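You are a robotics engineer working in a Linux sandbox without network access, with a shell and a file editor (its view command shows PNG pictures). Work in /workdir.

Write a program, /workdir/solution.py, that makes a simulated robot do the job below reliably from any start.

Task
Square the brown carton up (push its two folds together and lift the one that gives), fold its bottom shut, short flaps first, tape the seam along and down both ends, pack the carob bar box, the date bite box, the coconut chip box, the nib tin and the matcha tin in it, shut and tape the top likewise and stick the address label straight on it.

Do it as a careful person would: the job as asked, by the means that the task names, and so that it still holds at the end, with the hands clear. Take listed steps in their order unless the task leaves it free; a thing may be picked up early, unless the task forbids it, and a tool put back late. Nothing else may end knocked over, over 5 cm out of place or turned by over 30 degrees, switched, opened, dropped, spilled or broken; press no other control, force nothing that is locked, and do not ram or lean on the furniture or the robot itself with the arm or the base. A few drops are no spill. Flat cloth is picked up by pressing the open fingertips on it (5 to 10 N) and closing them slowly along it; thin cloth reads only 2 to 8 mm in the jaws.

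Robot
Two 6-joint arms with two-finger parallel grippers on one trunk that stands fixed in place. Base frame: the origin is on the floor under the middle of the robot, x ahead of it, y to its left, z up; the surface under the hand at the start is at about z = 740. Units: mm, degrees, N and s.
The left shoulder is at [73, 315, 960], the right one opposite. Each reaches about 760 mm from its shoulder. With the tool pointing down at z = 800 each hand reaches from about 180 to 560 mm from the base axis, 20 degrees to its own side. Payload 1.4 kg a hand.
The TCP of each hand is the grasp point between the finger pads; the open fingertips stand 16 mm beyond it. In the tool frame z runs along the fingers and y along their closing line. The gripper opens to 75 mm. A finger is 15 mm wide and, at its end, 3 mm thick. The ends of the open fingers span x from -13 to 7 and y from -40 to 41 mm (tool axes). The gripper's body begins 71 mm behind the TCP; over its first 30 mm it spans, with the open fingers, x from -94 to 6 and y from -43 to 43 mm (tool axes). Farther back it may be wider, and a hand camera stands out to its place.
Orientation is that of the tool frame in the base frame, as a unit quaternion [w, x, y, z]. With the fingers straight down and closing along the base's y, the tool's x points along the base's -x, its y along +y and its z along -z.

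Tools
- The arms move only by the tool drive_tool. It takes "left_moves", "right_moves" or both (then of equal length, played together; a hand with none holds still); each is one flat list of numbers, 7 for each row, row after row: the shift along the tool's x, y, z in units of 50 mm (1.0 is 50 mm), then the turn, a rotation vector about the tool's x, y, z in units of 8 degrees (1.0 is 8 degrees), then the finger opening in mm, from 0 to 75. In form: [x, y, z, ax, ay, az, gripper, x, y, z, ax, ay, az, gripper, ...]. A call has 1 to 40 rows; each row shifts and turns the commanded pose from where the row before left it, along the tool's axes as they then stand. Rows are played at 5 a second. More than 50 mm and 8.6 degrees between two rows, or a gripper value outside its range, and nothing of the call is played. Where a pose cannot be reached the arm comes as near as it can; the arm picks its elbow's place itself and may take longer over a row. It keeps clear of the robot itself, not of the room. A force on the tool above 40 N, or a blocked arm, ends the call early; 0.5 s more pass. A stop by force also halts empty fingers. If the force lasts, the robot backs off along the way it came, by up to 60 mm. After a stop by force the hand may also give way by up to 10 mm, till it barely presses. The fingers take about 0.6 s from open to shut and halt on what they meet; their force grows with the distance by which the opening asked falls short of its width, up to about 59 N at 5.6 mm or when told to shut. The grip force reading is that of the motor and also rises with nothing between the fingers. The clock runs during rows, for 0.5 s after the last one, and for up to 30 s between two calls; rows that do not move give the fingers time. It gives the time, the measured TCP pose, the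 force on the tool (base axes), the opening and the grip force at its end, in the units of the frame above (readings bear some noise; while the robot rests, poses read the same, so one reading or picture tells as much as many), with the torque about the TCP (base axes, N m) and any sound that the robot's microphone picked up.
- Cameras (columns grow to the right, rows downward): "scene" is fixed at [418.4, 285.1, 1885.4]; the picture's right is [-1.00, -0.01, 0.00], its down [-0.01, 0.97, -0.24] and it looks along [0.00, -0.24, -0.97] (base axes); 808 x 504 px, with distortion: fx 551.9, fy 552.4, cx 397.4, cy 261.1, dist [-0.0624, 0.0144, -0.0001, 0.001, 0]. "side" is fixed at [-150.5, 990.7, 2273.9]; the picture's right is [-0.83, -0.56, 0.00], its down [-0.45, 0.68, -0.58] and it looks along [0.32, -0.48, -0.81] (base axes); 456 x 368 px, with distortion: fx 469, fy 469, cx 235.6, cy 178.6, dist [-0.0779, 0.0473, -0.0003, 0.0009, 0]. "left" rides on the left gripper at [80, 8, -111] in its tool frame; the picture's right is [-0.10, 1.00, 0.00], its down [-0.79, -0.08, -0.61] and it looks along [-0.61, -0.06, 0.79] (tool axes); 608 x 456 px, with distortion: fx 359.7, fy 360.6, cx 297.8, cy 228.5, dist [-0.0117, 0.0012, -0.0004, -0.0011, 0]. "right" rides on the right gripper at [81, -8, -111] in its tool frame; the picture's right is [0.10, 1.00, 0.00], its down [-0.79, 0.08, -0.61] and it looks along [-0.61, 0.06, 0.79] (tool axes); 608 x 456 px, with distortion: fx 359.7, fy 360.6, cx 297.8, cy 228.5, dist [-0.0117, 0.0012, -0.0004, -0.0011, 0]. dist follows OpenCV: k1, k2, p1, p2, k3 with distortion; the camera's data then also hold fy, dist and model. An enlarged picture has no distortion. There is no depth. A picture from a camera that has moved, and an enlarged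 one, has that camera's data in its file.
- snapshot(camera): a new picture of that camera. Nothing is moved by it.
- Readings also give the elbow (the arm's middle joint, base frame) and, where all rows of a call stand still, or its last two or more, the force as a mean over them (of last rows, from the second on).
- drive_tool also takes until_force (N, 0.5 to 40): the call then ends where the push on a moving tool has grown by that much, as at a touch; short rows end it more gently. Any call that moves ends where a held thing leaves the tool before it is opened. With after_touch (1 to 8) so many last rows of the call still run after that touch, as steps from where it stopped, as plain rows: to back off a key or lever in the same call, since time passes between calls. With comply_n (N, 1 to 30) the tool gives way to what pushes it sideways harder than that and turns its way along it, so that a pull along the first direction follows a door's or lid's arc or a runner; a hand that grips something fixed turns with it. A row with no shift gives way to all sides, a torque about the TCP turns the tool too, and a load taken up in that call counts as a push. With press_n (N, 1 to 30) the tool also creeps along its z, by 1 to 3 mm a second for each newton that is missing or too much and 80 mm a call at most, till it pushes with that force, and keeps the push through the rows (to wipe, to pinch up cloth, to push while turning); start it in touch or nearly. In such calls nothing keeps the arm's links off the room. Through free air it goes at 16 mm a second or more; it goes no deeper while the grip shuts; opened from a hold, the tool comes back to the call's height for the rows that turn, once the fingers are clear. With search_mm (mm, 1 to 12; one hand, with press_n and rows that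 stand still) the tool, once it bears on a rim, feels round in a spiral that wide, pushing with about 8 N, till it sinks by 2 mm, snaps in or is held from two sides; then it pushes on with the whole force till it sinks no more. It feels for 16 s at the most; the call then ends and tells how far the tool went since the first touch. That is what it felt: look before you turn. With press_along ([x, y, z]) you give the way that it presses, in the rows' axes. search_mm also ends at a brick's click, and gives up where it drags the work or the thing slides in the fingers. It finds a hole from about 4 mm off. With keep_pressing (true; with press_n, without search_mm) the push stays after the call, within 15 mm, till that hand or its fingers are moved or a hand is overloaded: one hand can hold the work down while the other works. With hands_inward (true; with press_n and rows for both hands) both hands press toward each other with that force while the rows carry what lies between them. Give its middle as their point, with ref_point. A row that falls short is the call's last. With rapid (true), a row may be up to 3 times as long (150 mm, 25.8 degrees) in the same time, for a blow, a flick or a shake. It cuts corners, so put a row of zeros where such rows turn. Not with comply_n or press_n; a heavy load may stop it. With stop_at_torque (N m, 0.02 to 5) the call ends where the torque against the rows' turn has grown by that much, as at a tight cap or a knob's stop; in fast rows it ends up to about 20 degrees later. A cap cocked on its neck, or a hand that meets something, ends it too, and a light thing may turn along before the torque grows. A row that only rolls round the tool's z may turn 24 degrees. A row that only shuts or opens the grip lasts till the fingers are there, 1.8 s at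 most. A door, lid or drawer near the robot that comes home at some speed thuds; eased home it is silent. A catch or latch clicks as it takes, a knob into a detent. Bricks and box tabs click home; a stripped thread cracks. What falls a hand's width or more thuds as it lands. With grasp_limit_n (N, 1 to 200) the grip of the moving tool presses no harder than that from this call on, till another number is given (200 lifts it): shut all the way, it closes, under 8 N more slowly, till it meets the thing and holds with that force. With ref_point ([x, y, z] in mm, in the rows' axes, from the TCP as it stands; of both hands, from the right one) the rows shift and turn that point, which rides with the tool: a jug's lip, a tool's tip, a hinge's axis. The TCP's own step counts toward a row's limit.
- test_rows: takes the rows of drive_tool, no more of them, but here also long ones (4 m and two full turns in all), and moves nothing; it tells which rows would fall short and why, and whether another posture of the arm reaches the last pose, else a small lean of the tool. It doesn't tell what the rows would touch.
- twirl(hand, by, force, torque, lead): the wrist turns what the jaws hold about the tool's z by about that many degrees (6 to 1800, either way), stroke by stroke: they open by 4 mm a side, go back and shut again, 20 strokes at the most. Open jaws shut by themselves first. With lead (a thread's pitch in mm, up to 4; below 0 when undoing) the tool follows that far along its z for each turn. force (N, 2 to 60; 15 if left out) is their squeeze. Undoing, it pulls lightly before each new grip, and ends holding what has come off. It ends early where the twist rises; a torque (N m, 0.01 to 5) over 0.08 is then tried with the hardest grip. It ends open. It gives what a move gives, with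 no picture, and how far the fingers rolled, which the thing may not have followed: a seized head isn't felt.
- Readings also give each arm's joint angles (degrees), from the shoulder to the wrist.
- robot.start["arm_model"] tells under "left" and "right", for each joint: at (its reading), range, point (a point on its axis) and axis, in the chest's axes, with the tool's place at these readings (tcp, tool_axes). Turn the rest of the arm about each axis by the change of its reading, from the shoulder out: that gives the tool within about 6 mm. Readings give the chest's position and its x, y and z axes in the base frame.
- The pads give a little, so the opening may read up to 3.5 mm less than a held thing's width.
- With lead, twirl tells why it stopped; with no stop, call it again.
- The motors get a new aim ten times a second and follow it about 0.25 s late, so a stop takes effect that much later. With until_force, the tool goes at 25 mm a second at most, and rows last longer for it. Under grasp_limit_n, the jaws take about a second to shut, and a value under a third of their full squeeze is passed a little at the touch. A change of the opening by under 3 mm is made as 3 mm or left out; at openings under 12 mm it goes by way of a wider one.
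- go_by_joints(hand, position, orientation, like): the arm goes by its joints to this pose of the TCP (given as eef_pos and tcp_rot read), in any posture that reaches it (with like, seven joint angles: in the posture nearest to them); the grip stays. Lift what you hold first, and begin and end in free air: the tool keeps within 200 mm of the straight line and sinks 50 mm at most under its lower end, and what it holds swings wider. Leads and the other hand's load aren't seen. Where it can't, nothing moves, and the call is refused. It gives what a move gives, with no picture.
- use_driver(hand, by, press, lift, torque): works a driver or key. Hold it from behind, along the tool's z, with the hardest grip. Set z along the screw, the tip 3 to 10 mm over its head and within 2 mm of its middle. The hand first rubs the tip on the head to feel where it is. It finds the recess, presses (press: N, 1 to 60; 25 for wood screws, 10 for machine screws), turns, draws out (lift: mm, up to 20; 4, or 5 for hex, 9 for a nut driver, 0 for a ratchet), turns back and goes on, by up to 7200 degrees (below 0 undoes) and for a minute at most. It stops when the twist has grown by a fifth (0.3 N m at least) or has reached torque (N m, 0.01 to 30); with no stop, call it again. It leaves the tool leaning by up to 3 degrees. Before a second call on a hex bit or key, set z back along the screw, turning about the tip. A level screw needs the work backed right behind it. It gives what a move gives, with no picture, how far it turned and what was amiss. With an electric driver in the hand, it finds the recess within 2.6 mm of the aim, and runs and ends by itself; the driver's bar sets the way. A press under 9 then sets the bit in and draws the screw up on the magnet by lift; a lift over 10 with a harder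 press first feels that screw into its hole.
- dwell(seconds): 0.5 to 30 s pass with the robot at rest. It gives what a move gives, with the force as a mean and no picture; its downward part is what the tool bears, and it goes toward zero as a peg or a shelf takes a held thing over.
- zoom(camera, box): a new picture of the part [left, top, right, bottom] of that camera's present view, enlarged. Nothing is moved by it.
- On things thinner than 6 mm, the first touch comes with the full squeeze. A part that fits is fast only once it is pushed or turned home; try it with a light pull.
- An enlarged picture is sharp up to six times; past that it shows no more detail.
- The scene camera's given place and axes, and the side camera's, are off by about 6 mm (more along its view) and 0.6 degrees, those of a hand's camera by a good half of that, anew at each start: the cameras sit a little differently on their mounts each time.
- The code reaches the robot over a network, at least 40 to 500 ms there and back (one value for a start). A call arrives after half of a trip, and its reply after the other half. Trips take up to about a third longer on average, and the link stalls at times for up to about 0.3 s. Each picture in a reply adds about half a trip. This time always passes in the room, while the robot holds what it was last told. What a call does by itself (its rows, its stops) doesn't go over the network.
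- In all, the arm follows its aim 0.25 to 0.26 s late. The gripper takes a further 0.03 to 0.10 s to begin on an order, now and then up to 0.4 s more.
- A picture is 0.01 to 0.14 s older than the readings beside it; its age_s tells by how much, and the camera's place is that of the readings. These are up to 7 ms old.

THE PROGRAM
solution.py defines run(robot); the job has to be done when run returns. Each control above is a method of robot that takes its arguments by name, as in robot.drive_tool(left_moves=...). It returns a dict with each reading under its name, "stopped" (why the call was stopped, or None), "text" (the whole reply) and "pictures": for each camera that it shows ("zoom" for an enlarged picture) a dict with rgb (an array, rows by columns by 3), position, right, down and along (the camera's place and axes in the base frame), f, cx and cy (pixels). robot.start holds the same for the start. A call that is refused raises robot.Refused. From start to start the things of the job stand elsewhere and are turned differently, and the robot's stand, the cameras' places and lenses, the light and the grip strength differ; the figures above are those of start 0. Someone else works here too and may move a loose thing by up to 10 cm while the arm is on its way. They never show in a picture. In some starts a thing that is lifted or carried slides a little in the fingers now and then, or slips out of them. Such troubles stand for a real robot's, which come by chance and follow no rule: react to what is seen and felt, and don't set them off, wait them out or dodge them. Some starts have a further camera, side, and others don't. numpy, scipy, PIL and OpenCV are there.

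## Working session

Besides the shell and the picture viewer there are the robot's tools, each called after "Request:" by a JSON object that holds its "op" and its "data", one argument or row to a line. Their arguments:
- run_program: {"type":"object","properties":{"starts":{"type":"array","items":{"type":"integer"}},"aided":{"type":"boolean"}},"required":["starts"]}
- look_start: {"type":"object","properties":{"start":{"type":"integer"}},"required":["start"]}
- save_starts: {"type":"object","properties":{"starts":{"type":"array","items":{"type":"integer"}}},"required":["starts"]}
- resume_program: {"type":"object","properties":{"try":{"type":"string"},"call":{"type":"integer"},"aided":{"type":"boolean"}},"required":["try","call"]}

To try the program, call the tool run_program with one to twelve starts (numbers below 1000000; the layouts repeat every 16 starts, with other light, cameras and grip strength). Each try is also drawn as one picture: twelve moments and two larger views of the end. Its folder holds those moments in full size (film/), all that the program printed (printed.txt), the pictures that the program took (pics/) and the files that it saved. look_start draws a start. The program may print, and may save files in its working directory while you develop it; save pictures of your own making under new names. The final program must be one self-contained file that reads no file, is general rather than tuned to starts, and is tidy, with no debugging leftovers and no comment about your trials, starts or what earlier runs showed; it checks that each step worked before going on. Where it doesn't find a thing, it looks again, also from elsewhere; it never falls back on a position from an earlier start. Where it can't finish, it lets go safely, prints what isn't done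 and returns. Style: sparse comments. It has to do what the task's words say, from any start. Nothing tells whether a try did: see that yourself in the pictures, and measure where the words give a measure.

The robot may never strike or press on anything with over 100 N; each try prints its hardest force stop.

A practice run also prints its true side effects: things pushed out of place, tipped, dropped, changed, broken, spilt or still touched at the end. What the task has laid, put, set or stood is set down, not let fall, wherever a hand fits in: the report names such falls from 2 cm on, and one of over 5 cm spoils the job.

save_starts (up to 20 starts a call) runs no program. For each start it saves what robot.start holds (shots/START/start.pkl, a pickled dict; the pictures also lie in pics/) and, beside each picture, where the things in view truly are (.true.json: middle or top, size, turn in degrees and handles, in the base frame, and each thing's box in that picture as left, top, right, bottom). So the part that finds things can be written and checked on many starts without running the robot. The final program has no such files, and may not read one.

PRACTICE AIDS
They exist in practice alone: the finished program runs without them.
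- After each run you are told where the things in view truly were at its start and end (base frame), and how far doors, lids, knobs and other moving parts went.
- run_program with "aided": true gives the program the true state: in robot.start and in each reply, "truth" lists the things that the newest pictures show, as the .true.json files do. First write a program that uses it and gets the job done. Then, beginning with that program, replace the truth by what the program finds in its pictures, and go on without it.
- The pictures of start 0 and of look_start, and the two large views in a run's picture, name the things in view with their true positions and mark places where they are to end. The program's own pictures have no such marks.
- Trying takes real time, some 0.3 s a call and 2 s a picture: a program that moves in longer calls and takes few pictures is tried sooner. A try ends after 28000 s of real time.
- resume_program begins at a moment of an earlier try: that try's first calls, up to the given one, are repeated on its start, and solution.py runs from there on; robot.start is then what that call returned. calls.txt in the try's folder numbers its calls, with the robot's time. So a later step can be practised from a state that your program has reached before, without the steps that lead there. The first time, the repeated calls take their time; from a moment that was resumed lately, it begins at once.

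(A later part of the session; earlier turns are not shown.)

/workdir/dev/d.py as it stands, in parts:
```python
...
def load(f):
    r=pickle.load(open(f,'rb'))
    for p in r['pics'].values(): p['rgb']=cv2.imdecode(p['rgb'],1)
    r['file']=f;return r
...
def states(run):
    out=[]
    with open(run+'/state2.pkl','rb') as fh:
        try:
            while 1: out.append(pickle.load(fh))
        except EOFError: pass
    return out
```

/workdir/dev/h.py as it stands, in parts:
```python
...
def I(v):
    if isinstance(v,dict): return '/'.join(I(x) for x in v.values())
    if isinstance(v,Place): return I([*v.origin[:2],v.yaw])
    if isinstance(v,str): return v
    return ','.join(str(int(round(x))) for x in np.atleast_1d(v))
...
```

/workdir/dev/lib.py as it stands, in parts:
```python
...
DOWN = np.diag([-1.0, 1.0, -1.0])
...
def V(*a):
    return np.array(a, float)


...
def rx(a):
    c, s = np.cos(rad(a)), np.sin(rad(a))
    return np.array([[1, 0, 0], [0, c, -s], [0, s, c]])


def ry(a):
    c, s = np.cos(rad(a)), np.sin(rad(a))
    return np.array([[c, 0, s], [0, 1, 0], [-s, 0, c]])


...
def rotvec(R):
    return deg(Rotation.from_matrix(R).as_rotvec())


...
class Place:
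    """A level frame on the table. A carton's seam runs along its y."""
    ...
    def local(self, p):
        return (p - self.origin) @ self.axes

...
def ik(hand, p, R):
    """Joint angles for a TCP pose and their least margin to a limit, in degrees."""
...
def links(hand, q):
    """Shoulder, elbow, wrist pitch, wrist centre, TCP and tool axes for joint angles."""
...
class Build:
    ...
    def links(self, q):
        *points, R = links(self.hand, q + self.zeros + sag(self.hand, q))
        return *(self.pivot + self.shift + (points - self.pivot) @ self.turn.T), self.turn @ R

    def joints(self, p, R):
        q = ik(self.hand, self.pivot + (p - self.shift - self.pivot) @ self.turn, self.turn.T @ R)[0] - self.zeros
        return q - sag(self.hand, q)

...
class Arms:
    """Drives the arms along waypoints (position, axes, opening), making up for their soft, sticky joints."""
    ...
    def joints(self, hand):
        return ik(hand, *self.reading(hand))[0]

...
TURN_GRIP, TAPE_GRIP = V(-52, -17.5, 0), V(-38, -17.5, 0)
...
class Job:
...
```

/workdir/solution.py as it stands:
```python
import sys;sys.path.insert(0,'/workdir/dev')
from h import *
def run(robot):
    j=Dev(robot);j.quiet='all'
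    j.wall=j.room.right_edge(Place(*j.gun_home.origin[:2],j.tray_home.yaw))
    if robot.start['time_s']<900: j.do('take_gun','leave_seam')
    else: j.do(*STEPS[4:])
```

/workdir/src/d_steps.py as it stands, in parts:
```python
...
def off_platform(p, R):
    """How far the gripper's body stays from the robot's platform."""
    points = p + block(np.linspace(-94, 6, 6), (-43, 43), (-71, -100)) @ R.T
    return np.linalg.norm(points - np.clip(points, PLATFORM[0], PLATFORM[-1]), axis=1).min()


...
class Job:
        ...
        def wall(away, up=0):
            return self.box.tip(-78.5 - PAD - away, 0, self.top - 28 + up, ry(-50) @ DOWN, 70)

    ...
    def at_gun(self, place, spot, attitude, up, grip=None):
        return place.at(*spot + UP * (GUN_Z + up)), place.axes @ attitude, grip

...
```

```bash
cd /workdir && cat build.py && cat batch.sh && cat lg2.sh && cat dev/d.py && ls dev && ls runs 2>/dev/null | tail -20; ls
```

```text
import glob,sys,re
code=''.join(open(f).read() for f in sorted(glob.glob('/workdir/src/*.py')))
open('/workdir/dev/lib.py','w').write(code)
def strip(code):
    L=[l for l in code.split('\n') if not re.match(r'\s*(self\.note|self\.arms\.job\.(note|saw))\(',l)]
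    for i,l in enumerate(L):
        if l.strip()=='except Trouble as trouble:':
            ind=len(l)-len(l.lstrip());j=i+1
            while j<len(L) and len(L[j])-len(L[j].lstrip())>ind: j+=1
            if 'trouble' not in ' '.join(L[i+1:j]): L[i]=l.replace(' as trouble','')
    out='\n'.join(L);compile(out,'solution.py','exec');assert '.note(' not in out and 'arms.job' not in out
    return out
if len(sys.argv)>1 and sys.argv[1]=='final': open('/workdir/solution.py','w').write(strip(code))
else: open('/workdir/solution.py','w').write("import sys;sys.path.insert(0,'/workdir/dev')\nfrom h import *\n"+sys.stdin.read())
#!/bin/bash
cd /workdir; python build.py <<'F'
def run(robot):
    j=Dev(robot);j.quiet='all'
    if j.do(*STEPS): j.view('scene',j.box.at(0,0,100),170,'end')
    else: j.view('scene',j.box.at(0,0,100),230,'end')
F
#!/bin/bash
grep -v "hardest\|MISSED\|fold \|roll \|saw \(date\|coco\|nib\|matcha\|carob\|carton\|below left\)\|stow\|!! reach\|build\|box [0-9]\|tin [0-9]\|flap 3" /workdir/runs/$1/log.txt | awk '{if($2=="shove"){printf "%s/%s ",$4,$5; last=$7" fl"$8}else{if(last)print " end",last; last=""; print substr($0,1,150)}}'
"""offline data helpers"""
import sys;sys.path.insert(0,'/workdir/dev')
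from h import *
def load(f):
    r=pickle.load(open(f,'rb'))
    for p in r['pics'].values(): p['rgb']=cv2.imdecode(p['rgb'],1)
    r['file']=f;return r
def sheet(ims,cols,w,out='/workdir/pics/m.png',names=None):
    ims=[cv2.resize(i,(w,round(i.shape[0]*w/i.shape[1])),interpolation=cv2.INTER_AREA) for i in ims];h=max(i.shape[0] for i in ims)
    W=np.zeros((-(-len(ims)//cols)*h,cols*w,3),np.uint8)
    for k,i in enumerate(ims):
        W[k//cols*h:k//cols*h+i.shape[0],k%cols*w:k%cols*w+w]=i
        if names: cv2.putText(W,str(names[k]),(k%cols*w+3,k//cols*h+13),0,.45,(255,255,0),1,cv2.LINE_AA)
    Image.fromarray(W).save(out)
def true_flat(T):
    """precise flat pose from all listed parts"""
    M={'brown carton':(0,0),'front top flap':(89,0),'front bottom flap':(-89,0),'back wall':(0,-150),'back top flap':(89,-150),'back bottom flap':(-89,-150),
       'left wall':(0,35.2),'left top flap':(85,35.2),'left bottom flap':(-85,35.2),'right wall':(0,-185),'right top flap':(85,-185),'right bottom flap':(-85,-185)}
    ks=[k for k in M if k in T];A=np.array([complex(*M[k]) for k in ks]);B=np.array([complex(*T[k]['centre'][:2]) for k in ks])
    r=np.sum((B-B.mean())*np.conj(A-A.mean()));r/=abs(r);o=B.mean()-r*A.mean()
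    return Place(o.real,o.imag,deg(np.angle(r)))
def draw(img,c,segs,col=(0,255,0)):
    for a,b in segs:
        P=np.linspace(a,b,12)
        if ((P-c['position'])@c['along']).min()<20: continue
        cv2.polylines(img,[np.round(project(c,P)*8).astype(np.int32)],False,col,1,cv2.LINE_AA,3)
    return img
def ortho(c,F,z,xr,yr,k,step=20):
    y,x=np.meshgrid(np.arange(yr[1],yr[0],-1/k),np.arange(xr[1],xr[0],-1/k))
    P=np.stack([x,y,0*x+z],-1)@F.axes.T+F.origin
    uv=project(c,P).astype(np.float32);im=cv2.remap(c['rgb'],uv[...,0],uv[...,1],cv2.INTER_CUBIC)
    for v in range(yr[0],yr[1],step): u=min(im.shape[1]-1,int((yr[1]-v)*k));cv2.putText(im,str(v),(u-10,10),0,.35,(255,255,255));im[12:20,u]=255
    for v in range(xr[0],xr[1],step): u=min(im.shape[0]-1,int((xr[1]-v)*k));cv2.putText(im,str(v),(12,u+4),0,.35,(255,255,255));im[u,:10]=255
    return im
def true_view(c,r):
    """camera data shifted so that the flat carton lies at its true place"""
    F=true_flat(r['truth']);v=View(c);W=FLAT_ENDS@F.axes.T+F.origin;o=F.origin
    def model(n): return (W-o)@rz(n[2]).T*(1+n[3]/100)+o+V(n[0],n[1],0)
    n=np.zeros(4);n=n+Match(v,model,FLAT_WIDTHS,n,60).best(grid((30,1),(30,1),(1.5,.5),(0,1)),2)
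    for _ in range(2): n=n+Match(v,model,FLAT_WIDTHS,n,10).refine(V(20,20,2,2),n,(3,2,1.5,1.5))
    return n,o

def reload(f):
    r=pickle.load(open(f,'rb'));w=r['view'];rgb=cv2.imdecode(r['rgb'],1)
    v=View(dict(rgb=rgb,position=w['position'],right=w['axes'][:,0],down=w['axes'][:,1],along=w['axes'][:,2],f=w['focal'][0],fy=w['focal'][1],cx=w['centre'][0],cy=w['centre'][1],dist=w['dist']))
    v.open=np.unpackbits(r['open'])[:v.open.size].reshape(v.open.shape).astype(np.float32);v.clear*=v.open;return v,r

def overlay(v,r,found=None):
    f=found or r['found'];im=v.rgb.copy()
    so=Solid(v,lying,f[0],[f[1]]) if len(f)==2 else Solid(v,lambda s,*a:standing(r['top'],s,a),f[0],[f[1],*f[2]])
    F,E,_=so.placed(so.n)
    for e in v.project(E[unhidden(v.position,E.mean(1),F)]): cv2.line(im,*np.round(e).astype(int).tolist(),(0,255,0),1,cv2.LINE_AA)
    return im,so

def states(run):
    out=[]
    with open(run+'/state2.pkl','rb') as fh:
        try:
            while 1: out.append(pickle.load(fh))
        except EOFError: pass
    return out
__pycache__
b9.py
cal.pkl
cal.py
cal2.py
cal3.py
cal4.py
core.py
d.py
d_steps_v1.txt
ed.py
g.py
g1.py
h.py
k1.py
k2.py
k3.py
k4.py
k5.py
l1.py
lib.py
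p10.py
p11.py
p5.py
p5b.py
p6.py
p7.py
p8.py
p9.py
s1.py
s2.py
s3.py
s4.py
st.py
t1.py
t2.py
t3.py
t4.py
t5.py
t6.py
t7.py
t8.py
t9.py
w1.py
w2.py
w3.py
w4.py
w5.py
w6.py
x.py
162_start61
162_start63
163_start56
164_start50
165_start50
166_start50
167_start107
167_start110
167_start66
167_start68
167_start72
167_start75
167_start76
167_start78
167_start91
167_start94
168_start91
169_start78
170_start78
171_start91
batch.sh
build.py
dev
ends.py
lg.sh
lg2.sh
mont.py
p.sh
pics
rooms
runs
shots
solution.py
src
src_old1
src_old10
src_old2
src_old3
src_old4
src_old5
src_old6
src_old7
src_old8
src_old9
start0
top.py
```

```bash
cd /workdir && cat dev/h.py && cat solution.py && cat runs/171_start91/log.txt | tail -30; cat runs/168_start91/printed.txt | head -80; ./lg2.sh 167_start91 | tail -30; ls runs/167_start91 | head -20
```

```text
"""development harness: truth-backed eyes, notes, resume"""
import sys,pickle,glob
from lib import *
import lib
from PIL import Image
np.set_printoptions(precision=1,suppress=True,linewidth=200)
def I(v):
    if isinstance(v,dict): return '/'.join(I(x) for x in v.values())
    if isinstance(v,Place): return I([*v.origin[:2],v.yaw])
    if isinstance(v,str): return v
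    return ','.join(str(int(round(x))) for x in np.atleast_1d(v))
Place.__repr__=lambda s:I(s)
sys.path.insert(0,'/workdir/dev')
from core import project,rays,on_plane
def true_flat(T):
    """precise flat pose from all listed parts"""
    M={'brown carton':(0,0),'front top flap':(89,0),'front bottom flap':(-89,0),'back wall':(0,-150),'back top flap':(89,-150),'back bottom flap':(-89,-150),
       'left wall':(0,35.2),'left top flap':(85,35.2),'left bottom flap':(-85,35.2),'right wall':(0,-185),'right top flap':(85,-185),'right bottom flap':(-85,-185)}
    assert sum(k in T for k in M)>1
    ks=[k for k in M if k in T];A=np.array([complex(*M[k]) for k in ks]);B=np.array([complex(*T[k]['centre'][:2]) for k in ks])
    r=np.sum((B-B.mean())*np.conj(A-A.mean()));r/=abs(r);o=B.mean()-r*A.mean()
    return Place(o.real,o.imag,deg(np.angle(r)))
_sight=lib.sight_flat
def sight_rec(view,flat):
    r=_sight(view,flat);a=DevArms.one
    pickle.dump(dict(flat=flat,r=r,q={h:a.joints(h) for h in SIDE},rgb=cv2.imencode('.jpg',view.rgb,[1,95])[1],open=np.packbits(view.open>0),view={k:getattr(view,k) for k in('position','axes','focal','centre','dist')}),open(f'sight_{a.calls:04d}.pkl','wb'));return r
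lib.sight_flat=sight_rec
class DevArms(Arms):
    calls=0;job=None
    def __init__(s,robot): DevArms.one=s;super().__init__(robot);s.truth={};s.take(robot.start)
    def take(s,r):
        for t in r.get('truth') or []: s.truth[t['name'].replace('brown carton ','')]=dict(t,seen=s.calls)
    def call(s,control,**kw):
        s.calls+=1;r=super().call(control,**kw);s.take(r)
        if r.get('stopped'):s.job.note('STOP',r['stopped'][:160])
        for l in r['text'].split('\n'):
            if control=='drive_tool' and not l.startswith(('left_','right_','chest','time_s','left joints','right joints','truth','stop','heard')): s.job.note('##',l[:200])
        return r
    def move(s,left=None,right=None,**kw):
        for h,W in(('left',left),('right',right)):
            W=[(w[0],s.aim[h][1] if w[1] is None else w[1]) for w in W or [] if w[0] is not None]
            if W and margin(h,W)<2: w=min(W,key=lambda w:ik(h,*w)[1]);s.job.note('!! reach',h,I(margin(h,W)),I(w[0]),I(ik(h,*w)[0]))
        s.job.save();super().move(left,right,**kw);s.job.save()
    def dwell(s,t): super().dwell(t);s.job.save()
class TrueEyes:
    def __init__(s,arms): s.arms=arms
    def snap(s,*cams):
        for c in cams or('scene','side'):
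            if c in s.arms.robot.start.get('pictures',{c:0}) or c!='side' or s.arms.robot.start['time_s']>0:
                try:s.arms.call('snapshot',camera=c)
                except Trouble:pass
        return {k:t for k,t in s.arms.truth.items() if t['seen']>=s.arms.calls-1}
    def survey(s):
        s.snap();T=s.arms.truth;g=[V(*T[k]['centre']) for k in('carob bar box','coconut chip box')];b=g[0]+(g[1]-g[0])*110/155
        s.table_front=b[0]-175;s.free_span=(T['red tape gun']['centre'][1]+90,b[1]-80);s.note('span',s.free_span,s.table_front)
    def note(s,*a):s.arms.job.note(*a)
    def flat(s,guess=None):
        t=s.snap()['brown carton'];p=Place(*t['centre'][:2],wrap(t['yaw']+90));s.note('flat',p);return p
    def gun(s,guess=None):
        s.snap();t=s.arms.truth['red tape gun'];p=Place(*t['centre'][:2],t['yaw']);s.note('gun',p,t['tilt']);return p
    def label(s,guess=None):
        s.snap();t=s.arms.truth['address label'];return Place(*t['centre'][:2],t['yaw']+90)
    def good(s,name):
        s.snap('scene','left');t=s.arms.truth[name];p=Place(*t['centre'][:2],wrap(t['yaw']+90,180) if 'box' in name else 88)
        s.note(name,s.arms.job.box.local(V(*t['centre'])),wrap(t['yaw']+90-s.arms.job.box.yaw,180),t.get('tilt',0),'old'*(t['seen']<s.arms.calls-1));return p
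    def fit(s,show=True):
        T=s.snap();M={'brown carton':V(-76.5,0,0),'back wall':V(76.5,0,0),'left wall':V(0,111.5,0),'right wall':V(0,-111.5,0)}
        for e,k0 in(('top',1),('bottom',-1)):
            for n,d in(('front',V(-1,0,0)),('back',V(1,0,0)),('left',V(0,1,0)),('right',V(0,-1,0))):
                k=f'{n} {e} flap'
                if k in T: a=rad(T[k]['now']);M[k]=d*(V(76.5,111.5,0)-36*np.sin(a))+V(0,0,k0*(51+36*np.cos(a)))
        ks=[k for k in M if k in T];A=np.array([M[k] for k in ks]);B=np.array([T[k]['centre'] for k in ks])
        U,S,Vt=np.linalg.svd((B-B.mean(0)).T@(A-A.mean(0)));R=U@Vt;c=B.mean(0)-R@A.mean(0);yaw=heading(R[:,1])-90
        if show:s.note('box',c,wrap(yaw-45,180)+45,'top',R[:,2]*100,' '.join(''.join(w[0] for w in k.split()[:2])+f"{T[k]['now']:.0f}" for k in sorted(ks,key=lambda x:x.split()[1:2]+[x]) if 'now' in T[k] and k not in('back wall',)))
        s.T=T;return c,wrap(yaw-45,180)+45,R
    def tube(s,guess):
        c,yaw,R=s.fit();return Place(*c[:2],yaw),[s.T[k]['now'] for k in('left wall','right wall','back wall') if k in s.T][0]
    def box(s,guess,top,short,long):
        c,yaw,R=s.fit();assert abs(R[2,2])>.97;return Place(*c[:2],yaw)
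class RecEyes(TrueEyes):
    """true eyes that keep the pictures"""
    def rec(s,kind,args,P=None,r=0,cam='scene'):
        a=s.arms;pics={cam:a.call('snapshot',camera=cam)['pictures'][cam]};n0=a.calls
        if r:
            c=pics[cam];uv=project(c,P);k=r*c['f']/((np.array(P)-c['position'])@c['along']);H,W=c['rgb'].shape[:2]
            box=[int(x) for x in(max(0,uv[0]-k*W/H),max(0,uv[1]-k),min(W,uv[0]+k*W/H),min(H,uv[1]+k))]
            try:pics['zoom']=a.call('zoom',camera=cam,box=box)['pictures']['zoom']
            except Trouble:pass
        T={k:t for k,t in a.truth.items() if t['seen']>=n0}
        pics={k:dict(p,rgb=cv2.imencode('.png',p['rgb'])[1]) for k,p in pics.items()}
        pickle.dump(dict(kind=kind,args=args,pics=pics,truth=T,old=dict(a.truth),now={k:v for k,v in a.now.items() if k not in('pictures','truth')}),open(f'look_{n0:04d}_{kind}.pkl','wb'))
        s.last=T;return T
    def snap(s,*cams): return s.last
    def survey(s):
        s.rec('survey',(),V(430,-20,740),330);s.rec('side',(),cam='side') if 'side' in s.arms.robot.start['pictures'] else 0
        s.rec('survey',());super().survey()
    def flat(s,guess=None):
        s.rec('flat',(guess,),guess.at(0,-75,0) if guess else V(430,-70,740),230);return super().flat()
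    def gun(s,guess=None):
        s.rec('gun',(guess,),s.arms.truth['red tape gun']['centre'],170);return super().gun()
    def gun_below(s,guess): s.rec('gun_below',(guess,),cam='right')
    def label(s,guess=None):
        if guess:s.rec('label_near',(guess,),cam='right')
        else:s.rec('label',(),s.arms.truth['address label']['centre'],110)
        return super().label()
    def good(s,name,guess=None):
        if guess:s.rec('good_below',(name,guess),cam='left')
        else:s.rec('good',(name,),s.arms.truth[name]['centre'],130 if 'carob' in name else 0)
        return super().good(name)
    def tube(s,guess):
        s.rec('tube',(guess,),guess.at(0,0,80),200);return super().tube(guess)
    def box(s,guess,top,short,long):
        s.rec('box',(guess,top,short,long),guess.at(0,0,top*.7),190 if top>150 else 170);return super().box(guess,top,short,long)
STEPS='survey square stand fold_flaps tape turn_over pack fold_flaps tape gun_back stick_label tray_back'.split()
class Dev(Job):
    quiet=()
    def __init__(s,robot,eyes=Eyes):
        old=lib.Arms,lib.Eyes;lib.Arms,lib.Eyes=DevArms,eyes;super().__init__(robot);lib.Arms,lib.Eyes=old;s.arms.job=s
        if robot.start['time_s']>0:
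            key=s.key();best=(1e9,None)
            for f in sorted(glob.glob('/workdir/runs/*/state2.pkl'))[::-1][:60]:
                with open(f,'rb') as fh:
                    try:
                        while 1:
                            k,v=pickle.load(fh);e=np.abs(k-key)[1:].sum()+0.1*abs(k-key)[0]
                            if e<best[0]-1e-6 or (e<best[0]+1e-6 and best[2]==f): best=(e,v,f)
                    except EOFError: pass
            for o,d in zip((s,s.arms,s.eyes),pickle.loads(best[1])): o.__dict__.update(d)
            d=pickle.load(open(glob.glob('/workdir/rooms/%s.pkl'%s.tag)[0],'rb'));s.eyes.fixed=d[1];s.__dict__["room"]=d[0]
            print('resumed at',s.arms.calls,'err',round(best[0],2));assert best[0]<15
    def lab(s,n):
        a=s.arms;s.view('side',s.box.at(-33,10,130),100,n);s.eyes.snap('scene');t=a.truth['address label']
        s.note(n,s.box.local(V(*t['centre'])),wrap(t['yaw']-s.box.yaw,180),t['tilt'],V(*t['foot_top_z'])-846,'tip',s.box.local(a.tip('right')),a.width('right'))
    off=None
    def saw(s,what,cam,view,found,score,least,guess=None):
        a=s.arms;T={k:t for k,t in a.truth.items() if t['seen']>=a.calls-4};out=[];p=found if isinstance(found,Place) else found[0];t=None
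        try:
            if what=='flat carton':
                t=true_flat(T)
                if (s.off is None or a.calls<12) and score>least: s.off=p.origin-t.origin
            elif what=='shut carton': found=(found[0],int(found[1]));t=None
            elif 'carton' in what:
                e=TrueEyes(a);e.snap=lambda *x:T;c,yaw,R=e.fit(False);t=Place(*c[:2],yaw);end='bottom' if R[2,2]<0 else 'top'
                out=['true',' '.join(k.split()[0][0]+I(T[k]['now']) if k in T else '-' for k in ['left wall']+[f'{n} {end} flap' for n in('back','front','left','right')])]+([I(R[:,2]*100)] if abs(R[2,2])<.99 and what=='carton' else [])
            elif what=='below': t=Place(*(guess.origin-s.off)[:2],guess.yaw)
            elif what=='grey board': k=min((T[n] for n in T if 'board' in n),key=lambda k:np.linalg.norm(k['centre']-p.origin));t=Place(*k['centre'][:2],k['yaw']+90)
            else: k=T['red tape gun' if 'gun' in what else what];t=Place(*k['centre'][:2],k['yaw']+(0 if 'gun' in what else 90))
        except Exception as e: pass
        err=['err',I([*(p.origin-s.off-t.origin)[:2],wrap(p.yaw-t.yaw,180)])] if t and s.off is not None else []
        s.note('saw' if score>least else 'MISSED',what,cam or 'hand',p,*([] if p is found else found[1:]),'%.2f'%score,*err,*out)
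        pickle.dump(dict(what=what,cam=cam,found=found,score=score,guess=guess,truth=T,top=s.top,off=s.off,rgb=cv2.imencode('.png',view.rgb)[1],open=np.packbits(view.open>0),
            view={k:getattr(view,k) for k in('position','axes','focal','centre','dist')}),open(f'saw_{a.calls:04d}_{what.split()[-1] if what!="flat carton" else "flat"}.pkl','wb'))
    def look_round(s):
        import uuid;s.tag=uuid.uuid4().hex;pickle.dump((None,s.eyes.fixed),open('/workdir/rooms/%s.pkl'%s.tag,'wb'));super().look_round()
    def __setattr__(s,k,v):
        s.__dict__[k]=v
        if k=='room' and v is not None: pickle.dump((v,s.eyes.fixed),open('/workdir/rooms/%s.pkl'%s.tag,'wb'))
    def state(s,name,cam=None,r=230,z=150):
        a=s.arms;n=a.calls
        if cam: s.view(cam,s.box.at(0,0,z),r,name)
        for c in s.eyes.fixed:
            if c!=cam: a.call('snapshot',camera=c)
        T={k:t for k,t in a.truth.items() if t['seen']>n};e=TrueEyes(a);e.snap=lambda *x:T;c,yaw,R=e.fit(False);end='bottom' if R[2,2]<0.5 else 'top'
        w=[T[k]['now'] for k in('left wall','right wall') if k in T]+[180-T[k]['now'] for k in('back wall',) if k in T]
        print(name,f'#{n}',I(c+s.off-V(0,0,740)),I(yaw),'up',I(R[:,2]*100),'wall',I(w[:1]),' '.join(k[0]+I(T[k]['now']) if k in T else '-' for k in [f'{n} {end} flap' for n in('back','front','left','right')]))
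    def trace(s,every=1,cam=None,**kw):
        a=s.arms;old=a.move;k=[0]
        def move(*x,**y):
            old(*x,**y);k[0]+=1
            if k[0]%every==0: s.state('t%02d'%k[0],cam,**kw)
        a.move=move
    def key(s): n=s.arms.now;return np.r_[n['time_s'],n['left_eef_pos'],n['right_eef_pos']]
    def save(s):
        v=[{k:x for k,x in o.__dict__.items() if k not in('arms','eyes','robot','now','job','quiet','cams','note','last','room','fixed','move')} for o in(s,s.arms,s.eyes)]
        with open('state2.pkl','ab') as f: pickle.dump((s.key(),pickle.dumps(v)),f)
    def note(s,*a):
        t=' '.join([f'#{s.arms.calls}',*[I(x) for x in a]]);open('log.txt','a').write(t+'\n')
        if a[:2]==('FAILED','END') or (a[0] not in s.quiet and s.quiet!='all'): print(t)
    def do(s,*names):
        for n in names:
            try: n() if callable(n) else getattr(s,n)()
            except Trouble as e:
                import traceback;s.note('FAILED','END',str(e),str([f.name for f in traceback.extract_tb(e.__traceback__)][1:]));return False
            s.save();open('log.txt','a').write(f"== {getattr(n,'__name__',n)} done #{s.arms.calls} t{s.arms.now['time_s']:.0f}\n")
        return True
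    def view(s,cam,P,r,name):
        if not hasattr(s,'cams'): s.cams={}
        if cam in SIDE or cam not in s.cams: s.cams[cam]=s.arms.call('snapshot',camera=cam)['pictures'][cam]
        c=p=s.cams[cam]
        if r:
            uv=project(c,P);k=max(15,r*c['f']/((np.array(P)-c['position'])@c['along']));H,W=c['rgb'].shape[:2];uv=np.clip(uv,20,[W-20,H-20])
            p=s.arms.call('zoom',camera=cam,box=[int(x) for x in(max(0,uv[0]-k),max(0,uv[1]-k),min(W,uv[0]+k),min(H,uv[1]+k))])['pictures']['zoom']
        Image.fromarray(p['rgb']).save(name+'.png');pickle.dump((p,dict(s.arms.truth),{k:v for k,v in s.arms.now.items() if k not in('pictures','truth')}),open(name+'.pkl','wb'))
    def test(s,hand,w):
        a=s.arms;p,R=links(hand,a.build[hand].joints(*w[:2]))[4:];p0,R0=a.sent[hand]
        t=a.call('test_rows',**{hand+'_moves':np.r_[R0.T@(p-p0)/50,rotvec(R0.T@R)/8,w[2] or 70].tolist()})['text']
        return t
    def ends(s):
        """turns the finished carton so that the hands' cameras see both ends"""
        a=s.arms;s.view('scene',s.box.at(0,0,100),150,'end');b=s.box;g=Place(400,-20,10)
        c=b.at(0,-55,0);R=rz(-50)@ry(-12)@DOWN
        def w(t,z): return c+rz(b.yaw-t)@V(-88,145,z)-16*R[:,2],R,0
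        a.go('left',w(-10,170),by_joints=True);a.go('left',w(-10,45),speed=12);a.go('left',*[w(t,45) for t in range(0,56,5)],speed=8)
        a.go('left',w(45,45),w(45,170),speed=12);a.park();g=Place(*(c+rz(b.yaw-52)@V(0,55,0))[:2],b.yaw-52)
        for h,k in SIDE.items():
            R=rz(g.yaw-k*65)@ry(-28)@DOWN;p=g.at(0,113*k,50)-R@(V(80,8*k,-111)+250*V(-.39,0,.92))
            a.go(h,(p,R,75),by_joints=True,hold=3);s.view(h,None,0,'end_'+h);a.park(h)
import sys;sys.path.insert(0,'/workdir/dev')
from h import *
def run(robot):
    j=Dev(robot);j.quiet='all'
    j.wall=j.room.right_edge(Place(*j.gun_home.origin[:2],j.tray_home.yaw))
    if robot.start['time_s']<900: j.do('take_gun','leave_seam')
    else: j.do(*STEPS[4:])
#465 MISSED tape gun scene -4,-499,-62 0.46 err 11,18,-29
#466 MISSED tape gun scene -4,-499,-62 0.46 err 11,18,-29
#467 MISSED tape gun side 80,-480,8 0.18 err 95,37,41
#471 saw tape gun hand -10,-518,-34 0.81 err 5,-1,-1
#509 FAILED END the tape gun lies out of reach ['tape', 'take_gun', 'turn_gun']
resumed at 464 err 1.3
home -9,-518,-34 goal -11,-529,-18
"right hand would fall short: row 2, 3 (row 2: the arm would meet the robot's body; short by 32.0 mm and 0.0 degrees; no clear posture reaches the last pose from here; it does with the tool turned by [27.0, 5.0, 12.0] degrees about the base axes)"
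"right hand would fall short: row 2, 3 (row 2: the arm would meet the robot's body; short by 37.0 mm and 0.0 degrees; no clear posture reaches the last pose from here; it does with the tool turned by [29.0, 5.0, 7.0] degrees about the base axes)"
-8,-520,-34 lean 0 p30:2:32|o2|m16 p18:2:37|o14|m25 p6:2:48|o22|m31 p-6:2:44|o30|m31 p-16:ok|o37|m29
-8,-520,-34 lean 10 p30:2:14|o15|m17 p18:2:13|o24|m21 p6:2:37|o32|m22 p-6:2:33|o41|m22 p-16:2:27|o48|m21
-8,-520,-34 lean 18 p30:3:38|o23|m12 p18:3:4|o32|m14 p6:2:27|o41|m15 p-6:2:24|o50|m15 p-16:ok|o57|m14
-8,-520,-34 lean 26 p30:ok|o31|m5 p18:ok|o41|m6 p6:ok|o51|m7 p-6:ok|o60|m7 p-16:ok|o66|m7
-11,-529,-18 lean 0 p30:3:29|o35|m5 p18:ok|o38|m14 p6:ok|o43|m23 p-6:ok|o48|m31 p-16:ok|o52|m33
-11,-529,-18 lean 10 p30:ok|o46|m8 p18:ok|o50|m16 p6:ok|o55|m20 p-6:ok|o60|m22 p-16:ok|o64|m23
-11,-529,-18 lean 18 p30:ok|o55|m5 p18:ok|o60|m9 p6:ok|o66|m12 p-6:ok|o71|m15 p-16:ok|o74|m16
-11,-529,-18 lean 26 p30:1:21|o65|m-1 p18:ok|o70|m2 p6:ok|o77|m5 p-6:ok|o82|m7 p-16:ok|o85|m8
'every row is in reach'
#492 ## right hand out of reach, approached as far as the arm can: row 1 (row 1: the arm would meet the robot's body; short by 9.0 mm and 1.0 degrees)
#495 saw below right -12,-518,-34 0.74 err -1,9,-12
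#495 FAILED lift_gun it is not where it was
#507 saw tape gun hand -9,-518,-34 0.77 err 6,-1,-1
#509 ## right hand out of reach, approached as far as the arm can: row 2 (row 2: the arm would meet the robot's body; short by 26.0 mm and 0.0 degrees
#510 FAILED grasp_gun a pose was out of reach
#522 saw tape gun hand -6,-526,-34 0.81 err 9,-9,-1
#524 ## right hand out of reach, approached as far as the arm can: row 3 (row 3: the arm would meet the robot's body; short by 15.0 mm and 0.0 degrees
#526 ## right hand out of reach, approached as far as the arm can: row 1 (row 1: the arm would meet the robot's body; short by 18.0 mm and 0.0 degrees
#529 saw below right -1,-526,-35 0.70 err 5,0,0
#530 ## right hand out of reach, approached as far as the arm can: row 1 (row 1: the arm would meet the robot's body; short by 8.0 mm and 0.0 degrees)
#532 ## right hand out of reach, approached as far as the arm can: row 1 (row 1: the arm would meet the robot's body; short by 9.0 mm and 1.0 degrees)
#534 handle 0
#534 FAILED grasp_gun the right hand missed the handle
#546 saw tape gun hand -7,-524,-33 0.77 err 9,-7,0
#548 ## right hand out of reach, approached as far as the arm can: row 3 (row 3: the arm would meet the robot's body; short by 19.0 mm and 0.0 degrees
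#550 ## right hand out of reach, approached as far as the arm can: row 1 (row 1: the arm would meet the robot's body; short by 21.0 mm and 1.0 degrees
#553 saw below right -2,-525,-34 0.69 err 5,-1,-1
#554 ## right hand out of reach, approached as far as the arm can: row 1 (row 1: the arm would meet the robot's body; short by 8.0 mm and 1.0 degrees)
#556 ## right hand out of reach, approached as far as the arm can: row 1 (row 1: the arm would meet the robot's body; short by 10.0 mm and 1.0 degrees
#558 handle 0
#558 FAILED grasp_gun the right hand missed the handle
#570 saw tape gun hand -7,-524,-33 0.77 err 8,-7,0
#572 ## right hand out of reach, approached as far as the arm can: row 3 (row 3: the arm would meet the robot's body; short by 21.0 mm and 0.0 degrees
#574 ## right hand out of reach, approached as far as the arm can: row 1 (row 1: the arm would meet the robot's body; short by 24.0 mm and 1.0 degrees
#575 FAILED grasp_gun a pose was out of reach
#587 saw tape gun hand -10,-518,-34 0.76 err 5,-1,-1
#589 ## right hand out of reach, approached as far as the arm can: row 2 (row 2: the arm would meet the robot's body; short by 26.0 mm and 0.0 degrees
#590 FAILED grasp_gun a pose was out of reach
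#595 FAILED END the tape gun could not be picked up ['tape', 'take_gun']
calls.txt
end.pkl
end.png
film.png
log.txt
printed.txt
saw_0004_flat.pkl
saw_0005_flat.pkl
saw_0008_box.pkl
saw_0009_box.pkl
saw_0010_box.pkl
saw_0011_box.pkl
saw_0012_box.pkl
saw_0013_box.pkl
saw_0014_tin.pkl
saw_0015_tin.pkl
saw_0016_tin.pkl
saw_0017_tin.pkl
saw_0065_flat.pkl
saw_0067_box.pkl
```

View /workdir/runs/167_start91/film.png

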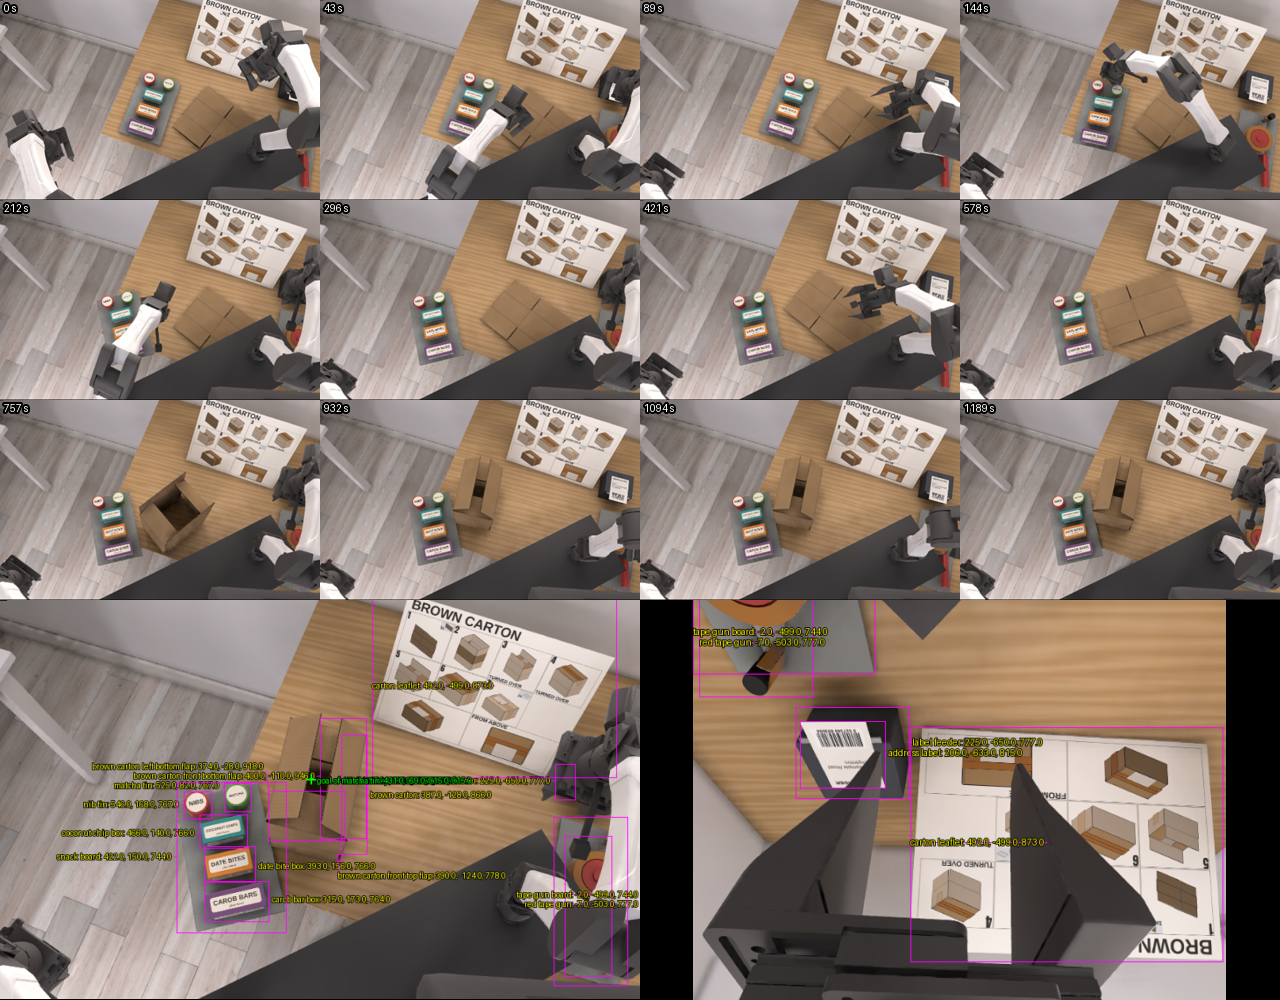

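```bash
cd /workdir && python build.py </dev/null && cd dev && cat > q1.py <<'E'
from d import *
def job(run,call):
    for k,v in states('/workdir/runs/'+run):
        d=pickle.loads(v)
        if d[1].get('calls',0)>=call: break
    j=Job.__new__(Job);j.__dict__.update(d[0]);j.arms=Arms.__new__(Arms);j.arms.__dict__.update(d[1])
    j.room=pickle.load(open('/workdir/rooms/%s.pkl'%j.tag,'rb'))[0]
    return j
if __name__=='__main__':
    j=job('171_start91',470);print(j.wall,j.gun,j.gun_home,j.off)
    print(j.arms.build['right'].numbers)
    for place in (j.gun,Place(-11,-529,-18)):
      for lean in (0,10,18,25,32):
        o=[]
        for pitch in (18,6,-6,-16):
            p,R,_=j.at_gun(place,TURN_GRIP,rx(lean)@ry(-pitch)@DOWN,0)
            pts=(*links("right", ik("right", p, R)[0])[2:4], p + R @ V(90, 0, -120))
            pm,Rm=links('right',j.arms.build['right'].joints(p,R))[4:]
            o.append(f"{I(j.wall.local(V(*pts))[:,1]-(78,78,25))}|o{off_platform(p,R):.0f}/{off_platform(pm,Rm):.0f} m{ik('right',p,R)[1]:.0f}")
        print(place,lean,'  '.join(o),I(pm-p),I(rotvec(Rm@R.T)))
E
python q1.py; grep -c test_rows ../runs/171_start91/calls.txt
```

```text
-431,-941,-45 -6,-525,-34 -9,-518,-34 [ -8.1 -14.3   0. ]
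[ -0.2  -0.4   1.7  -7.   -1.7  -2.4 -29.1 -14.4   5.9  -0.4  -1.   -0.1  -4.7   2.5   4.    0.1   0.2   0. ]
-6,-525,-34 0 489,488,518|o19/0 m26  496,495,522|o28/2 m35  500,502,527|o36/12 m37  500,507,532|o43/20 m40 23,30,8 5,3,-2
-6,-525,-34 10 447,459,504|o30/5 m26  455,466,504|o39/15 m34  462,474,505|o47/24 m41  466,482,508|o54/32 m46 24,30,11 6,3,-1
-6,-525,-34 18 414,436,492|o39/16 m26  423,443,489|o48/26 m33  432,453,488|o56/36 m40  439,462,490|o63/43 m39 24,30,14 6,3,-1
-6,-525,-34 25 387,417,483|o47/26 m26  396,425,477|o56/36 m32  406,435,474|o65/46 m32  416,446,474|o71/53 m31 24,29,16 6,3,-1
-6,-525,-34 32 361,399,473|o54/36 m24  371,407,465|o64/46 m25  382,418,461|o73/56 m24  394,430,459|o79/63 m24 24,27,18 6,3,0
-11,-529,-18 0 462,467,469|o39/13 m15  483,484,478|o45/18 m23  499,499,490|o49/24 m31  509,512,500|o53/30 m37 23,31,6 5,3,-2
-11,-529,-18 10 424,441,456|o52/26 m16  445,457,461|o57/32 m24  463,474,470|o62/38 m30  476,489,479|o65/43 m36 23,30,10 5,3,-1
-11,-529,-18 18 395,420,445|o61/38 m18  415,437,448|o67/44 m24  435,455,454|o72/51 m30  450,471,462|o75/55 m35 23,29,13 6,3,-1
-11,-529,-18 25 370,403,436|o70/48 m19  390,420,437|o77/56 m24  411,439,441|o82/62 m30  428,456,448|o85/67 m33 23,28,15 6,3,-1
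-11,-529,-18 32 346,386,428|o80/59 m19  367,403,426|o86/67 m22  389,423,429|o91/74 m24  408,442,434|o94/78 m25 23,27,17 6,3,0
38
```

```bash
cd /workdir && grep -n "def turn_gun" -A42 src_old10/d_steps.py; grep -h " hand [0-9-]* [0-9-]* " runs/1[3-7]*/log.txt | grep -v saw | grep -v MISSED | awk '{print $3,$4,$5}' | sort | uniq -c | sort -rn | head -20; cat runs/170_start78/log.txt | head -40
```

```text
606:    def turn_gun(self, goal):
607-        """The hand leans so that it stays clear of the platform, and its camera of the table's edge."""
608-        for lean, pitch in product((0, 10, 18), (18, 6, -6)):
609-            hand = rx(lean) @ ry(-pitch) @ DOWN
610-            (p, R), end = (self.at_gun(place, TURN_GRIP, hand, 0)[:2] for place in (self.gun, goal))
611-            if self.room.off_edge(p + R @ V(90, 0, -120), 25) and min(off_platform(p, R), off_platform(*end)) > 14:
612-                break
613-        else:
614-            hand = ry(6) @ DOWN
615-        if self.attempt(self.grasp_gun, TURN_GRIP, hand):
616-            self.attempt(self.lay_gun, goal, TURN_GRIP, hand)
617-
618-    def handy(self, place, spare):
619-        """Tells whether the hand can take a gun that lies there the way that taping needs."""
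620-        pose = self.at_gun(place, TAPE_GRIP, TAPE_HAND, 0)[:2]
621-        q = ik("right", *pose)[0]
622-        return (0 < q[5] < 113 - 6 * spare and off_platform(*pose) > 16 + 16 * spare
623-                and self.room.off_edge(links("right", q)[3], 78 + 22 * spare))
624-
625-    def handy_place(self):
626-        """The gun's home, turned about the roll and shifted no more than it takes."""
627-        home = self.gun_home
628-        for turn, shift in sorted(grid((176, 4), (30, 10)) + V(0, 30), key=lambda change: np.abs(change) @ (1, 0.2)):
629-            place = Place(*(home.at(*ROLL) - rz(home.yaw + turn) @ ROLL)[:2] + shift * V(-0.4, 1), home.yaw + turn)
630-            if self.handy(place, 1):
631-                return place
632-        raise Trouble("the tape gun lies out of reach")
633-
634-    def take_gun(self):
635-        for _ in range(7):
636-            self.see_gun()
637-            goal = self.handy_place()
638-            if not self.handy(self.gun, 0) or not self.gun.near(goal, 40, 15):
639-                self.turn_gun(goal)
640-            elif self.attempt(self.lift_gun):
641-                return
642-        raise Trouble("the tape gun could not be picked up")
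643-
644-    def lift_gun(self):
645-        self.grasp_gun(TAPE_GRIP, TAPE_HAND, 0.7)
646-        self.arms.go("right", self.at_gun(self.gun, TAPE_GRIP, TAPE_HAND, 140), hold=0)
647-
648-    def hold_shut(self):
      5 6 -10 18
      2 6 0 -16
#431 MISSED tape gun scene -82,-573,-33 0.19
#432 MISSED tape gun scene -93,-717,-41 0.25
#433 MISSED tape gun side -112,-668,-32 0.46
#437 saw tape gun hand -108,-666,-31 0.78 err 1,10,-4
#440 hand 6 0 -16 -34,-578,-19
#441 STOP stopped in row 17 (right hand): the arm was blocked; the commanded pose is now the measured one
#441 ## the right forearm leant on something, up to 20 N
#442 FAILED grasp_gun stopped in row 17 (right hand): the arm was blocked; the commanded pose is now the measure
#443 !! reach right -10 -143,-662,1014 -107,41,45,98,105,-75
#444 STOP stopped in row 9 (right hand): the arm was blocked; the commanded pose is now the measured one
#444 ## the right forearm leant on something, up to 31 N
#444 ## hardest press of base, trunk or arm so far: 31 N
#446 ## the right forearm leant on something, up to 13 N
#446 ## hardest press of base, trunk or arm so far: 31 N
#449 MISSED tape gun scene -124,-690,-41 0.24 err -15,-14,-14
#450 MISSED tape gun scene -92,-719,-41 0.25
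#451 MISSED tape gun side -113,-669,-31 0.47
#452 ## hardest press of base, trunk or arm so far: 31 N
#454 ## hardest press of base, trunk or arm so far: 31 N
#455 saw tape gun hand -110,-668,-31 0.82 err -1,8,-4
#458 hand 6 -10 18 -34,-578,-19
#459 STOP stopped in row 17 (right hand): the arm was blocked; the commanded pose is now the measured one
#459 ## the right forearm leant on something, up to 43 N
#459 ## hardest press of base, trunk or arm so far: 31 N
#460 FAILED grasp_gun stopped in row 17 (right hand): the arm was blocked; the commanded pose is now the measure
#461 ## hardest press of base, trunk or arm so far: 31 N
#462 ## hardest press of base, trunk or arm so far: 31 N
#463 ## hardest press of base, trunk or arm so far: 31 N
#466 MISSED tape gun scene -95,-715,-41 0.25 err 14,-39,-14
#467 MISSED tape gun scene -95,-715,-41 0.25
#468 MISSED tape gun side -112,-668,-32 0.46
#469 ## hardest press of base, trunk or arm so far: 31 N
#471 ## hardest press of base, trunk or arm so far: 31 N
#472 saw tape gun hand -110,-668,-31 0.82 err -1,8,-4
#475 hand 6 -10 18 -34,-578,-19
#476 ## hardest press of base, trunk or arm so far: 31 N
#477 STOP stopped in row 3 (right hand): the arm was blocked; the commanded pose is now the measured one
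#477 ## the right forearm leant on something, up to 14 N
#477 ## hardest press of base, trunk or arm so far: 31 N
#478 FAILED grasp_gun stopped in row 3 (right hand): the arm was blocked; the commanded pose is now the measured
```

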